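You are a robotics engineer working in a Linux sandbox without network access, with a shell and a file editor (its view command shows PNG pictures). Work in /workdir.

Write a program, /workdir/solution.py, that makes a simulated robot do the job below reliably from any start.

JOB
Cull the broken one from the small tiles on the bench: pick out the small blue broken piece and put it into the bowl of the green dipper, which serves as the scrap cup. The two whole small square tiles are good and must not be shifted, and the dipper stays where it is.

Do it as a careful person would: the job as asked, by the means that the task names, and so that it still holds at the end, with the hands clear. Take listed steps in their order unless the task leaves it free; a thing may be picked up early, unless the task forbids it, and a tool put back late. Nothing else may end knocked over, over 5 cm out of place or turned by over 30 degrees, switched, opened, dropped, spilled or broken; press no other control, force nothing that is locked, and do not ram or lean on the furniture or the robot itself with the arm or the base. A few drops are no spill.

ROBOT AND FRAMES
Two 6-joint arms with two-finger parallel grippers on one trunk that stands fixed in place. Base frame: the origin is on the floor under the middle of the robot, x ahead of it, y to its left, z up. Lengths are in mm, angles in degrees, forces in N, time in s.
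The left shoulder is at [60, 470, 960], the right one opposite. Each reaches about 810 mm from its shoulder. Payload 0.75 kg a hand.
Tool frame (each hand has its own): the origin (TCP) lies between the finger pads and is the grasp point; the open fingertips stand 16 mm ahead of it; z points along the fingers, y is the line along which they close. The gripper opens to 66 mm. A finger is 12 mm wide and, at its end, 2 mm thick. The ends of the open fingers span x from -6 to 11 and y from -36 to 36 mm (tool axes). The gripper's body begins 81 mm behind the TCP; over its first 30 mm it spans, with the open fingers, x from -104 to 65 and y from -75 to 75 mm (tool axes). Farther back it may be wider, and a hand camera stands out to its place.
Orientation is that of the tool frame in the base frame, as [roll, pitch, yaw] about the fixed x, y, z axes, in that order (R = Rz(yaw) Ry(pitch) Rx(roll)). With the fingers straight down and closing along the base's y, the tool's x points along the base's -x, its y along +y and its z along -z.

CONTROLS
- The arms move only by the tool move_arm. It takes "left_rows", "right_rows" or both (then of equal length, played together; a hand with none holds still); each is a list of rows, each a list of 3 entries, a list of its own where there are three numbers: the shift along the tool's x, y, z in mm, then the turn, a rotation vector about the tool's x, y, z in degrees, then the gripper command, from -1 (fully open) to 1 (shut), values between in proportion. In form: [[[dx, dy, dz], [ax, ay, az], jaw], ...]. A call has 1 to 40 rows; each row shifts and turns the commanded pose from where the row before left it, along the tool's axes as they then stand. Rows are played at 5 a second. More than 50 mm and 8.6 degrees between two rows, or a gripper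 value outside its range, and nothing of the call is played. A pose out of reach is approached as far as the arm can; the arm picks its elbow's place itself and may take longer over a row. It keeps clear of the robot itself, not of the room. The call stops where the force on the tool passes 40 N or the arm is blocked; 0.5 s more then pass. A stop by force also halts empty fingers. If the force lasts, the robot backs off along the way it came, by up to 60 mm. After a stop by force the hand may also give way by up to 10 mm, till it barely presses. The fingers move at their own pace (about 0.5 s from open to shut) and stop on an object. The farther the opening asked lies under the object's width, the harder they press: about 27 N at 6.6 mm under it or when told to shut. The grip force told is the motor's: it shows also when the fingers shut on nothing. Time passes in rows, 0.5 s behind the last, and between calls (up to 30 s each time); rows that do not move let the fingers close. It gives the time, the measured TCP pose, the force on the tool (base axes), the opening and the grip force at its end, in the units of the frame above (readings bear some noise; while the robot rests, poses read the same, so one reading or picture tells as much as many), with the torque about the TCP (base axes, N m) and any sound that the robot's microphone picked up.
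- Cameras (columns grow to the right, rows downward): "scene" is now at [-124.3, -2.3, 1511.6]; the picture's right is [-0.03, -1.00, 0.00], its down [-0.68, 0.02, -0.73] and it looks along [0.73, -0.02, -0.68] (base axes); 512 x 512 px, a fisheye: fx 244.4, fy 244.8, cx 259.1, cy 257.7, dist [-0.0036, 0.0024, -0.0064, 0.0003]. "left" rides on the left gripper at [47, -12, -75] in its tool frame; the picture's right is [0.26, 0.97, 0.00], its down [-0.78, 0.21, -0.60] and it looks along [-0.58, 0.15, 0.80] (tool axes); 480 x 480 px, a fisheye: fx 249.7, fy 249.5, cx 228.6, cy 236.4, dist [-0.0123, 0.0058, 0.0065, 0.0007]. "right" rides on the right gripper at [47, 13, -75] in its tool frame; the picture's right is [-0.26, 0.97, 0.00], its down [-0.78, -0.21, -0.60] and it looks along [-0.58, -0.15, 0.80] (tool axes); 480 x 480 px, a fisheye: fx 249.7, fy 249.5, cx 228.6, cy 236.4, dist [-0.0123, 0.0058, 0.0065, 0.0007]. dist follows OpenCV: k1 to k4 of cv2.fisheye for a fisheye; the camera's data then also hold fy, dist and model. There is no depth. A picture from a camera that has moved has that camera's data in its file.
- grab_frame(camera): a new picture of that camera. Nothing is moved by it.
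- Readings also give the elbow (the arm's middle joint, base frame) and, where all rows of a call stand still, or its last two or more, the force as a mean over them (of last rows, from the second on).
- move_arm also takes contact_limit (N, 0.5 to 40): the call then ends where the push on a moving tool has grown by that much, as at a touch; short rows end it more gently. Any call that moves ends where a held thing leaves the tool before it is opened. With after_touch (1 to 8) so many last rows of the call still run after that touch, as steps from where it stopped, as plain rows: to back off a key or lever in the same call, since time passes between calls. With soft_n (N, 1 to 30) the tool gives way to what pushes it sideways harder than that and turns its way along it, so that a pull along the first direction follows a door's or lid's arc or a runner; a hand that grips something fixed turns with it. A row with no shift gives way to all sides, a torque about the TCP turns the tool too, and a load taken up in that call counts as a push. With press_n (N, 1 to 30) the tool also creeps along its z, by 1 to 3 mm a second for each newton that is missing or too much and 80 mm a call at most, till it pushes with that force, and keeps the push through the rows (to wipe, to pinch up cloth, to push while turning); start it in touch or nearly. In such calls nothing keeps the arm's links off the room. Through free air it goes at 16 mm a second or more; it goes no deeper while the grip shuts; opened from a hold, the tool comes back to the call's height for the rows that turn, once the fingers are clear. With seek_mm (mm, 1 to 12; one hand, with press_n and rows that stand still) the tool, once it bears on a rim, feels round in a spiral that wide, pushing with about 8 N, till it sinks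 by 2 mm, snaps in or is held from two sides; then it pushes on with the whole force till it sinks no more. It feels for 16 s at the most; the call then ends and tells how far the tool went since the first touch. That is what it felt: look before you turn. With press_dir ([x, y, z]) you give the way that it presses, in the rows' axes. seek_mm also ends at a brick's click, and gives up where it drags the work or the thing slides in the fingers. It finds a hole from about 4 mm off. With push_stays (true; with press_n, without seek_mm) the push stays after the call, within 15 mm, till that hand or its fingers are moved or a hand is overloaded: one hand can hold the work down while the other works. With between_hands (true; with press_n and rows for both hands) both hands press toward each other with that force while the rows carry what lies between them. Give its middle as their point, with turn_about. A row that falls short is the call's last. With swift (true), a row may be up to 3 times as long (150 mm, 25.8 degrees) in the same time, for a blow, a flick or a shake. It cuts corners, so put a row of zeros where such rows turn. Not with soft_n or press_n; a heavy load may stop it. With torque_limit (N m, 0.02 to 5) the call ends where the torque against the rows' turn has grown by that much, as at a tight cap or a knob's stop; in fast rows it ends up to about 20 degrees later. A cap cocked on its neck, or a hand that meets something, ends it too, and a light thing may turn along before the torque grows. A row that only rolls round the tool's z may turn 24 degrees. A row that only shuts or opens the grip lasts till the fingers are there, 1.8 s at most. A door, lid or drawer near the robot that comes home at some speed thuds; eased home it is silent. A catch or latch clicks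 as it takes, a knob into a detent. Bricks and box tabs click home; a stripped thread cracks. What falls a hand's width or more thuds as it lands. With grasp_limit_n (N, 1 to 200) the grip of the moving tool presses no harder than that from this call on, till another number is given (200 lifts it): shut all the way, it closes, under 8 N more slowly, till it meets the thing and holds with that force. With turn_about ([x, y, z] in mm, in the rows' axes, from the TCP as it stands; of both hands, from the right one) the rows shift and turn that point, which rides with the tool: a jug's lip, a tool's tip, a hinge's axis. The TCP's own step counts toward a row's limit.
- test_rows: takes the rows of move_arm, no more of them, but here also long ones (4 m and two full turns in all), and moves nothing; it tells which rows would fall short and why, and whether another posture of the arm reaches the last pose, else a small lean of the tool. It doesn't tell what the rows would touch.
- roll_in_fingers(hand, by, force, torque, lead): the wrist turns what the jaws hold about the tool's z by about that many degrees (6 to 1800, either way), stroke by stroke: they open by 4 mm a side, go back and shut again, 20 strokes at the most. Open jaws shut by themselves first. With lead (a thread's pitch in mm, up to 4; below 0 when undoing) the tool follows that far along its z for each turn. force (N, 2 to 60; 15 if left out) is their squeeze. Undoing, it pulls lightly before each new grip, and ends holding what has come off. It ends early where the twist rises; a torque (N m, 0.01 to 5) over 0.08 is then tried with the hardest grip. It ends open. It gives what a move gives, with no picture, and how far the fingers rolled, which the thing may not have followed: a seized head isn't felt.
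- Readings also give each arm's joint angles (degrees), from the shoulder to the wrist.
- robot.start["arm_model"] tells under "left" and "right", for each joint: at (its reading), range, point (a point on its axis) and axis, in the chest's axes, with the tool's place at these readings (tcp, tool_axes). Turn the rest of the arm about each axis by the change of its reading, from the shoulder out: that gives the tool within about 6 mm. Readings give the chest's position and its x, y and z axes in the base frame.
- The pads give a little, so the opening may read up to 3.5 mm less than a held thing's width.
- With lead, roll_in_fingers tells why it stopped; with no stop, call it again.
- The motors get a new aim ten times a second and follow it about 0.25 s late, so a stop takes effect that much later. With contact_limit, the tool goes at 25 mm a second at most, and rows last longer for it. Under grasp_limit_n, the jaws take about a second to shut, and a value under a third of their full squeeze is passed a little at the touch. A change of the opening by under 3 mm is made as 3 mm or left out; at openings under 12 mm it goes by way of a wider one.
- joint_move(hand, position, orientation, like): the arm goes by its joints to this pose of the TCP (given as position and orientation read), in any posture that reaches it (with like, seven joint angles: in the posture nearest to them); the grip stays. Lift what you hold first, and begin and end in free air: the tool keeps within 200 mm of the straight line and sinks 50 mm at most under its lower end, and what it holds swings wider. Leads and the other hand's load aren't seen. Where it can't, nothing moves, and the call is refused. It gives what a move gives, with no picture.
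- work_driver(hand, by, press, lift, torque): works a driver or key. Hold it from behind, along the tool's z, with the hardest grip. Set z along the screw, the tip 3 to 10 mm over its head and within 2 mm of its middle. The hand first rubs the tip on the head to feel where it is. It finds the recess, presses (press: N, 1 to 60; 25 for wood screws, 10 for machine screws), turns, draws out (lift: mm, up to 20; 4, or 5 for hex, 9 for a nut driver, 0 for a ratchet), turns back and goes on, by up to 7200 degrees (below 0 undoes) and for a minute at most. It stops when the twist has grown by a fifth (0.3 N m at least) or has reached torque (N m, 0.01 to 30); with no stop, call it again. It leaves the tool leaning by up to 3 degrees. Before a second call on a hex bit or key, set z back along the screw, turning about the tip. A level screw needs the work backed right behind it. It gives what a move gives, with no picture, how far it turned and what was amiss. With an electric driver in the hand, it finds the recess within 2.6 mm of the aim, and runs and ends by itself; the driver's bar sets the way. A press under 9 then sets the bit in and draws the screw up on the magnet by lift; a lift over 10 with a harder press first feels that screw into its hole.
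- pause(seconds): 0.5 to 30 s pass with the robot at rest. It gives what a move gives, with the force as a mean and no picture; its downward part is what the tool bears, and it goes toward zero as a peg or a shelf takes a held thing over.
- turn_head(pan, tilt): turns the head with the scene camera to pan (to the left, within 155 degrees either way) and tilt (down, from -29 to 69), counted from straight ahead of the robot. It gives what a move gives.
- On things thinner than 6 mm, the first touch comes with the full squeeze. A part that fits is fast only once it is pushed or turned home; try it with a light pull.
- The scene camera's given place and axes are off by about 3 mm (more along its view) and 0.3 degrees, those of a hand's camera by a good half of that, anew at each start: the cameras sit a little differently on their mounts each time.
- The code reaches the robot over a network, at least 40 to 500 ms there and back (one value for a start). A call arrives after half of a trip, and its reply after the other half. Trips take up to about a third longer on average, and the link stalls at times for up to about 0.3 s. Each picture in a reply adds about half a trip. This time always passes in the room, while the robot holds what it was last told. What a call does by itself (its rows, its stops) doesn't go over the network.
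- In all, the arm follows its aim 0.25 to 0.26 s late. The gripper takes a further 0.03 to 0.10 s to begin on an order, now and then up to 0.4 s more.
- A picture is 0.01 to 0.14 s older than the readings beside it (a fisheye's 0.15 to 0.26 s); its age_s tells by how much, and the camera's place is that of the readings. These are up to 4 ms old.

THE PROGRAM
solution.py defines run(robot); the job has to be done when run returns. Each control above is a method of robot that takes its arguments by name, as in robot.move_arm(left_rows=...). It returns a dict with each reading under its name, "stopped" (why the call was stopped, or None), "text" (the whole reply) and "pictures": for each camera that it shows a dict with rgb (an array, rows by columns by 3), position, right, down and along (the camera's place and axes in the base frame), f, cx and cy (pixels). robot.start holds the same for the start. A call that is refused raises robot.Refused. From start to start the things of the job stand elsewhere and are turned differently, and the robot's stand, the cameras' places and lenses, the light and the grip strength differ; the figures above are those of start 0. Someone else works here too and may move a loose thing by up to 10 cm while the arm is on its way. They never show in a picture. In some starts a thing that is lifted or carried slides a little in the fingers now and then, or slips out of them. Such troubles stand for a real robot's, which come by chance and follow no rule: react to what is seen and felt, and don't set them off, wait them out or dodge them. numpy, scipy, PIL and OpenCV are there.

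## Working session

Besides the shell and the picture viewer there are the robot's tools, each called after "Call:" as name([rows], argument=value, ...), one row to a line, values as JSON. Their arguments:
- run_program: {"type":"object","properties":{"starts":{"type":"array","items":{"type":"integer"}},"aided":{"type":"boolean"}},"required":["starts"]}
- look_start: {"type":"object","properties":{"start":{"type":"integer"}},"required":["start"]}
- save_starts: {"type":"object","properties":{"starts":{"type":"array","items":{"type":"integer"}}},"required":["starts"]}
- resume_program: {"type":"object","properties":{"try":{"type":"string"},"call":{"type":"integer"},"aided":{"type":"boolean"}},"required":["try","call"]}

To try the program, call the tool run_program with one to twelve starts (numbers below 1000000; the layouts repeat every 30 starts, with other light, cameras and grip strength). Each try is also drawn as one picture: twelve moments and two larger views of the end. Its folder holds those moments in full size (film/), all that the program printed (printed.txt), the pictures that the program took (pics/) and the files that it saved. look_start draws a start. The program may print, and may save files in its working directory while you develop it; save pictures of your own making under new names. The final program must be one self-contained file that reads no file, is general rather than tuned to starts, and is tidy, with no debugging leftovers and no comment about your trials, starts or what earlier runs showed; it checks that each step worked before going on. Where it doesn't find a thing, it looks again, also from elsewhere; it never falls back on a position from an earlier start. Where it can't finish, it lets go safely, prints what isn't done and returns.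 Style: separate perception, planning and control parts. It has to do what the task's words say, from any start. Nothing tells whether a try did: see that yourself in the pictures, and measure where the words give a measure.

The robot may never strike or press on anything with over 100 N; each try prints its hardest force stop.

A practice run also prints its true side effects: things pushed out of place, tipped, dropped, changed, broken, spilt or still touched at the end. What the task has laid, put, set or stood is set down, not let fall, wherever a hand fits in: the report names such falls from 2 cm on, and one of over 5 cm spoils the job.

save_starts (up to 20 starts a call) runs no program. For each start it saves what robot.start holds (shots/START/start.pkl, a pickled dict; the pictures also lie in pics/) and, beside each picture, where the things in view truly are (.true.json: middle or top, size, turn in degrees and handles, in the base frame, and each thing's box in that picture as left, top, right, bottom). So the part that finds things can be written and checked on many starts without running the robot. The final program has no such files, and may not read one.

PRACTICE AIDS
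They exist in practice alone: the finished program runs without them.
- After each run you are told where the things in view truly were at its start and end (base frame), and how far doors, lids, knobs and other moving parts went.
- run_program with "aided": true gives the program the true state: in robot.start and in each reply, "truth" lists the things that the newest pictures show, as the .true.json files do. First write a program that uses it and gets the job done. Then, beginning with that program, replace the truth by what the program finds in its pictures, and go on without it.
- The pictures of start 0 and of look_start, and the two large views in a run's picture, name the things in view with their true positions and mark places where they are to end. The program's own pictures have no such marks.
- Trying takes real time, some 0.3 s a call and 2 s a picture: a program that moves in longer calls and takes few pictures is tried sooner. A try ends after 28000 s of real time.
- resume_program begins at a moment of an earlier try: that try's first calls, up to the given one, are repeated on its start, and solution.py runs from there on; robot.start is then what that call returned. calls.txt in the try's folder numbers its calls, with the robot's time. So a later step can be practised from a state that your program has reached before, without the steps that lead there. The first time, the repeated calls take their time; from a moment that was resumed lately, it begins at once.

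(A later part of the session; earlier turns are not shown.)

Call:
run_program(starts=[187,73,182,83,210,214,218,220,224,232,235,237])

```text
start 187: the program ran to its end; ended at 164 s after 81 calls; force stops 0; side effects: none; picture: runs/019_start187/film.png
truly, at the start (base frame, mm): broken tile piece middle [453.0, -182.0, 891.0], turned -90.0 degrees; green dipper middle [457.0, 3.0, 871.0], turned -125.0 degrees; small diamond tile middle [450.0, -180.0, 874.0], turned -90.0 degrees; stirring stick middle [560.0, -246.0, 1006.0], turned -115.0 degrees; small flower tile middle [450.0, -180.0, 858.0], turned -90.0 degrees; ladle middle [431.0, 332.0, 973.0], turned 99.0 degrees; grey rag middle [649.0, -313.0, 1017.0], turned -120.0 degrees; round wooden lid middle [700.0, -220.0, 986.0], turned -90.0 degrees; slurry basin middle [483.0, 397.0, 959.0], turned -90.0 degrees; rusty corner iron middle [708.0, -95.0, 1016.0], turned -78.0 degrees
truly, at the end (base frame, mm): broken tile piece middle [489.0, 26.0, 876.0], turned 127.0 degrees; green dipper middle [459.0, 3.0, 872.0], turned -128.0 degrees; ladle middle [431.0, 332.0, 973.0], turned 99.0 degrees; stirring stick middle [560.0, -246.0, 1006.0], turned -115.0 degrees; slurry basin middle [483.0, 397.0, 959.0], turned -90.0 degrees; small diamond tile middle [450.0, -180.0, 874.0], turned -90.0 degrees; small flower tile middle [450.0, -180.0, 858.0], turned -90.0 degrees; grey rag middle [649.0, -313.0, 1017.0], turned -120.0 degrees; wooden lath middle [485.0, -540.0, 858.0], turned -102.0 degrees; round wooden lid middle [700.0, -220.0, 986.0], turned -90.0 degrees
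[81] The broken piece lies in the dipper's bowl.

start 73: the program ran to its end; ended at 193 s after 86 calls; force stops 0; side effects: none; picture: runs/019_start73/film.png
truly, at the start (base frame, mm): broken tile piece middle [503.0, -182.0, 891.0], turned -90.0 degrees; green dipper middle [501.0, 10.0, 871.0], turned -136.0 degrees; small diamond tile middle [500.0, -180.0, 874.0], turned -90.0 degrees; small flower tile middle [500.0, -180.0, 858.0], turned -90.0 degrees; stirring stick middle [610.0, -246.0, 1006.0], turned -115.0 degrees; ladle middle [481.0, 332.0, 973.0], turned 99.0 degrees; grey rag middle [699.0, -313.0, 1017.0], turned -120.0 degrees; slurry basin middle [533.0, 397.0, 959.0], turned -90.0 degrees
truly, at the end (base frame, mm): broken tile piece middle [533.0, 29.0, 877.0], turned 112.0 degrees; green dipper middle [500.0, 12.0, 871.0], turned -135.0 degrees; ladle middle [481.0, 332.0, 973.0], turned 99.0 degrees; slurry basin middle [533.0, 397.0, 959.0], turned -90.0 degrees; small diamond tile middle [500.0, -180.0, 874.0], turned -90.0 degrees; stirring stick middle [610.0, -246.0, 1006.0], turned -115.0 degrees; small flower tile middle [500.0, -180.0, 858.0], turned -90.0 degrees; grey rag middle [699.0, -313.0, 1017.0], turned -120.0 degrees
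[86] The broken piece lies in the dipper's bowl.

start 182: the program ran to its end; ended at 168 s after 82 calls; force stops 0; side effects: none; picture: runs/019_start182/film.png
truly, at the start (base frame, mm): broken tile piece middle [553.0, -132.0, 891.0], turned -90.0 degrees; green dipper middle [547.0, 103.0, 871.0], turned 81.0 degrees; small diamond tile middle [550.0, -130.0, 874.0], turned -90.0 degrees; small flower tile middle [550.0, -130.0, 858.0], turned -90.0 degrees; stirring stick middle [660.0, -196.0, 1006.0], turned -115.0 degrees; ladle middle [531.0, 382.0, 973.0], turned 99.0 degrees
truly, at the end (base frame, mm): broken tile piece middle [566.0, 64.0, 876.0], turned -170.0 degrees; green dipper middle [556.0, 102.0, 873.0], turned 90.0 degrees; ladle middle [531.0, 382.0, 973.0], turned 99.0 degrees; small diamond tile middle [550.0, -130.0, 874.0], turned -90.0 degrees; slurry basin middle [583.0, 447.0, 959.0], turned -90.0 degrees; stirring stick middle [660.0, -196.0, 1006.0], turned -115.0 degrees; small flower tile middle [550.0, -130.0, 858.0], turned -90.0 degrees
[82] The broken piece lies in the dipper's bowl.

start 83: the program ran to its end; ended at 162 s after 84 calls; force stops 0; side effects: none; picture: runs/019_start83/film.png
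truly, at the start (base frame, mm): broken tile piece middle [553.0, -132.0, 891.0], turned -90.0 degrees; green dipper middle [567.0, 110.0, 871.0], turned -4.0 degrees; small diamond tile middle [550.0, -130.0, 874.0], turned -90.0 degrees; small flower tile middle [550.0, -130.0, 858.0], turned -90.0 degrees; stirring stick middle [660.0, -196.0, 1006.0], turned -115.0 degrees; ladle middle [531.0, 382.0, 973.0], turned 99.0 degrees
truly, at the end (base frame, mm): broken tile piece middle [533.0, 104.0, 876.0], turned 122.0 degrees; green dipper middle [565.0, 103.0, 871.0], turned -7.0 degrees; ladle middle [531.0, 382.0, 973.0], turned 99.0 degrees; small diamond tile middle [550.0, -130.0, 874.0], turned -90.0 degrees; stirring stick middle [660.0, -196.0, 1006.0], turned -115.0 degrees; slurry basin middle [583.0, 447.0, 959.0], turned -90.0 degrees; small flower tile middle [550.0, -130.0, 858.0], turned -90.0 degrees
[84] The broken piece lies in the dipper's bowl.

start 210: the program ran to its end; ended at 196 s after 88 calls; force stops 0; side effects: none; picture: runs/019_start210/film.png
truly, at the start (base frame, mm): broken tile piece middle [503.0, -132.0, 891.0], turned -90.0 degrees; green dipper middle [552.0, 17.0, 871.0], turned -95.0 degrees; small diamond tile middle [500.0, -130.0, 874.0], turned -90.0 degrees; small flower tile middle [500.0, -130.0, 858.0], turned -90.0 degrees; stirring stick middle [610.0, -196.0, 1006.0], turned -115.0 degrees; ladle middle [481.0, 382.0, 973.0], turned 99.0 degrees; grey rag middle [699.0, -263.0, 1017.0], turned -120.0 degrees
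truly, at the end (base frame, mm): broken tile piece middle [561.0, 46.0, 895.0], turned 4.0 degrees; green dipper middle [552.0, 16.0, 871.0], turned -95.0 degrees; ladle middle [481.0, 382.0, 973.0], turned 99.0 degrees; stirring stick middle [610.0, -196.0, 1006.0], turned -115.0 degrees; small diamond tile middle [500.0, -130.0, 874.0], turned -90.0 degrees; slurry basin middle [533.0, 447.0, 959.0], turned -90.0 degrees; small flower tile middle [500.0, -130.0, 858.0], turned -90.0 degrees; grey rag middle [699.0, -263.0, 1017.0], turned -120.0 degrees; wooden lath middle [535.0, -490.0, 858.0], turned -102.0 degrees
[88] The broken piece lies in the dipper's bowl.

start 214: the program ran to its end; ended at 147 s after 85 calls; force stops 0; side effects: none; picture: runs/019_start214/film.png
truly, at the start (base frame, mm): broken tile piece middle [453.0, -132.0, 891.0], turned -90.0 degrees; green dipper middle [444.0, 93.0, 871.0], turned 68.0 degrees; stirring stick middle [560.0, -196.0, 1006.0], turned -115.0 degrees; small diamond tile middle [450.0, -130.0, 874.0], turned -90.0 degrees; small flower tile middle [450.0, -130.0, 858.0], turned -90.0 degrees; grey rag middle [649.0, -263.0, 1017.0], turned -120.0 degrees; ladle middle [431.0, 382.0, 973.0], turned 99.0 degrees; round wooden lid middle [700.0, -170.0, 986.0], turned -90.0 degrees; wooden lath middle [485.0, -490.0, 858.0], turned -102.0 degrees; rusty corner iron middle [708.0, -45.0, 1016.0], turned -78.0 degrees
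truly, at the end (base frame, mm): broken tile piece middle [445.0, 57.0, 877.0], turned -174.0 degrees; green dipper middle [448.0, 93.0, 871.0], turned 70.0 degrees; ladle middle [431.0, 382.0, 973.0], turned 99.0 degrees; stirring stick middle [560.0, -196.0, 1006.0], turned -115.0 degrees; small diamond tile middle [450.0, -130.0, 874.0], turned -90.0 degrees; slurry basin middle [483.0, 447.0, 959.0], turned -90.0 degrees; small flower tile middle [450.0, -130.0, 858.0], turned -90.0 degrees; grey rag middle [649.0, -263.0, 1017.0], turned -120.0 degrees; wooden lath middle [485.0, -490.0, 858.0], turned -102.0 degrees
[85] The broken piece lies in the dipper's bowl.

start 218: the program ran to its end; ended at 155 s after 77 calls; force stops 0; side effects: none; picture: runs/019_start218/film.png
truly, at the start (base frame, mm): broken tile piece middle [453.0, -182.0, 891.0], turned -90.0 degrees; green dipper middle [481.0, 24.0, 871.0], turned -62.0 degrees; small diamond tile middle [450.0, -180.0, 874.0], turned -90.0 degrees; stirring stick middle [560.0, -246.0, 1006.0], turned -115.0 degrees; small flower tile middle [450.0, -180.0, 858.0], turned -90.0 degrees; ladle middle [431.0, 332.0, 973.0], turned 99.0 degrees; grey rag middle [649.0, -313.0, 1017.0], turned -120.0 degrees; round wooden lid middle [700.0, -220.0, 986.0], turned -90.0 degrees; rusty corner iron middle [708.0, -95.0, 1016.0], turned -78.0 degrees; slurry basin middle [483.0, 397.0, 959.0], turned -90.0 degrees
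truly, at the end (base frame, mm): broken tile piece middle [475.0, 60.0, 876.0], turned -171.0 degrees; green dipper middle [482.0, 24.0, 872.0], turned -65.0 degrees; ladle middle [431.0, 332.0, 973.0], turned 99.0 degrees; stirring stick middle [560.0, -246.0, 1006.0], turned -115.0 degrees; slurry basin middle [483.0, 397.0, 959.0], turned -90.0 degrees; small diamond tile middle [450.0, -180.0, 874.0], turned -90.0 degrees; small flower tile middle [450.0, -180.0, 858.0], turned -90.0 degrees; grey rag middle [649.0, -313.0, 1017.0], turned -120.0 degrees; wooden lath middle [485.0, -540.0, 858.0], turned -102.0 degrees
[77] The broken piece lies in the dipper's bowl.

start 220: the program ran to its end; ended at 136 s after 74 calls; force stops 0; side effects: none; picture: runs/019_start220/film.png
truly, at the start (base frame, mm): broken tile piece middle [503.0, -132.0, 891.0], turned -90.0 degrees; green dipper middle [518.0, 57.0, 871.0], turned -52.0 degrees; small diamond tile middle [500.0, -130.0, 874.0], turned -90.0 degrees; small flower tile middle [500.0, -130.0, 858.0], turned -90.0 degrees; stirring stick middle [610.0, -196.0, 1006.0], turned -115.0 degrees; ladle middle [481.0, 382.0, 973.0], turned 99.0 degrees; grey rag middle [699.0, -263.0, 1017.0], turned -120.0 degrees; round wooden lid middle [750.0, -170.0, 986.0], turned -90.0 degrees
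truly, at the end (base frame, mm): broken tile piece middle [508.0, 93.0, 876.0], turned -164.0 degrees; green dipper middle [521.0, 58.0, 872.0], turned -55.0 degrees; ladle middle [481.0, 382.0, 973.0], turned 99.0 degrees; stirring stick middle [610.0, -196.0, 1006.0], turned -115.0 degrees; small diamond tile middle [500.0, -130.0, 874.0], turned -90.0 degrees; slurry basin middle [533.0, 447.0, 959.0], turned -90.0 degrees; small flower tile middle [500.0, -130.0, 858.0], turned -90.0 degrees; wooden lath middle [535.0, -490.0, 858.0], turned -102.0 degrees; grey rag middle [699.0, -263.0, 1017.0], turned -120.0 degrees
[74] The broken piece lies in the dipper's bowl.

start 224: the program ran to its end; ended at 182 s after 82 calls; force stops 0; side effects: none; picture: runs/019_start224/film.png
truly, at the start (base frame, mm): broken tile piece middle [503.0, -182.0, 891.0], turned -90.0 degrees; green dipper middle [520.0, 14.0, 871.0], turned -45.0 degrees; small diamond tile middle [500.0, -180.0, 874.0], turned -90.0 degrees; small flower tile middle [500.0, -180.0, 858.0], turned -90.0 degrees; stirring stick middle [610.0, -246.0, 1006.0], turned -115.0 degrees; ladle middle [481.0, 332.0, 973.0], turned 99.0 degrees; grey rag middle [699.0, -313.0, 1017.0], turned -120.0 degrees; slurry basin middle [533.0, 397.0, 959.0], turned -90.0 degrees
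truly, at the end (base frame, mm): broken tile piece middle [497.0, 38.0, 876.0], turned -172.0 degrees; green dipper middle [518.0, 12.0, 871.0], turned -46.0 degrees; ladle middle [481.0, 332.0, 973.0], turned 99.0 degrees; stirring stick middle [610.0, -246.0, 1006.0], turned -115.0 degrees; slurry basin middle [533.0, 397.0, 959.0], turned -90.0 degrees; small diamond tile middle [500.0, -180.0, 874.0], turned -90.0 degrees; small flower tile middle [500.0, -180.0, 858.0], turned -90.0 degrees; grey rag middle [699.0, -313.0, 1017.0], turned -120.0 degrees
[82] The broken piece lies in the dipper's bowl.

start 232: the program ran to its end; ended at 158 s after 81 calls; force stops 0; side effects: none; picture: runs/019_start232/film.png
truly, at the start (base frame, mm): broken tile piece middle [503.0, -132.0, 891.0], turned -90.0 degrees; green dipper middle [519.0, 29.0, 871.0], turned -44.0 degrees; small diamond tile middle [500.0, -130.0, 874.0], turned -90.0 degrees; small flower tile middle [500.0, -130.0, 858.0], turned -90.0 degrees; stirring stick middle [610.0, -196.0, 1006.0], turned -115.0 degrees; ladle middle [481.0, 382.0, 973.0], turned 99.0 degrees
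truly, at the end (base frame, mm): broken tile piece middle [504.0, 50.0, 894.0], turned 122.0 degrees; green dipper middle [521.0, 27.0, 871.0], turned -44.0 degrees; ladle middle [481.0, 382.0, 973.0], turned 99.0 degrees; stirring stick middle [610.0, -196.0, 1006.0], turned -115.0 degrees; small diamond tile middle [500.0, -130.0, 874.0], turned -90.0 degrees; slurry basin middle [533.0, 447.0, 959.0], turned -90.0 degrees; small flower tile middle [500.0, -130.0, 858.0], turned -90.0 degrees; wooden lath middle [535.0, -490.0, 858.0], turned -102.0 degrees; grey rag middle [699.0, -263.0, 1017.0], turned -120.0 degrees
[81] The broken piece lies in the dipper's bowl.

start 235: the program ran to its end; ended at 188 s after 81 calls; force stops 0; side effects: none; picture: runs/019_start235/film.png
truly, at the start (base frame, mm): broken tile piece middle [553.0, -133.0, 891.0], turned -90.0 degrees; green dipper middle [531.0, 13.0, 865.0], turned -177.0 degrees; small diamond tile middle [550.0, -130.0, 874.0], turned -90.0 degrees; small flower tile middle [550.0, -130.0, 858.0], turned -90.0 degrees; stirring stick middle [660.0, -197.0, 1006.0], turned -115.0 degrees; ladle middle [531.0, 381.0, 973.0], turned 99.0 degrees
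truly, at the end (base frame, mm): broken tile piece middle [564.0, 16.0, 876.0], turned 28.0 degrees; green dipper middle [532.0, 13.0, 866.0], turned -176.0 degrees; ladle middle [531.0, 381.0, 973.0], turned 99.0 degrees; small diamond tile middle [550.0, -130.0, 874.0], turned -90.0 degrees; stirring stick middle [660.0, -197.0, 1006.0], turned -115.0 degrees; slurry basin middle [583.0, 447.0, 959.0], turned -90.0 degrees; small flower tile middle [550.0, -130.0, 858.0], turned -90.0 degrees
[81] The broken piece lies in the dipper's bowl.

start 237: the program ran to its end; ended at 169 s after 78 calls; force stops 0; side effects: none; picture: runs/019_start237/film.png
truly, at the start (base frame, mm): broken tile piece middle [503.0, -183.0, 891.0], turned -90.0 degrees; green dipper middle [510.0, -30.0, 871.0], turned -79.0 degrees; small diamond tile middle [500.0, -180.0, 874.0], turned -90.0 degrees; small flower tile middle [500.0, -180.0, 858.0], turned -90.0 degrees; ladle middle [481.0, 331.0, 973.0], turned 99.0 degrees; stirring stick middle [610.0, -247.0, 1006.0], turned -115.0 degrees
truly, at the end (base frame, mm): broken tile piece middle [510.0, -3.0, 893.0], turned 106.0 degrees; green dipper middle [511.0, -31.0, 871.0], turned -78.0 degrees; ladle middle [481.0, 331.0, 973.0], turned 99.0 degrees; stirring stick middle [610.0, -247.0, 1006.0], turned -115.0 degrees; small diamond tile middle [500.0, -180.0, 874.0], turned -90.0 degrees; slurry basin middle [533.0, 397.0, 959.0], turned -90.0 degrees; small flower tile middle [500.0, -180.0, 858.0], turned -90.0 degrees; grey rag middle [699.0, -314.0, 1017.0], turned -120.0 degrees
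[78] The broken piece lies in the dipper's bowl.
```

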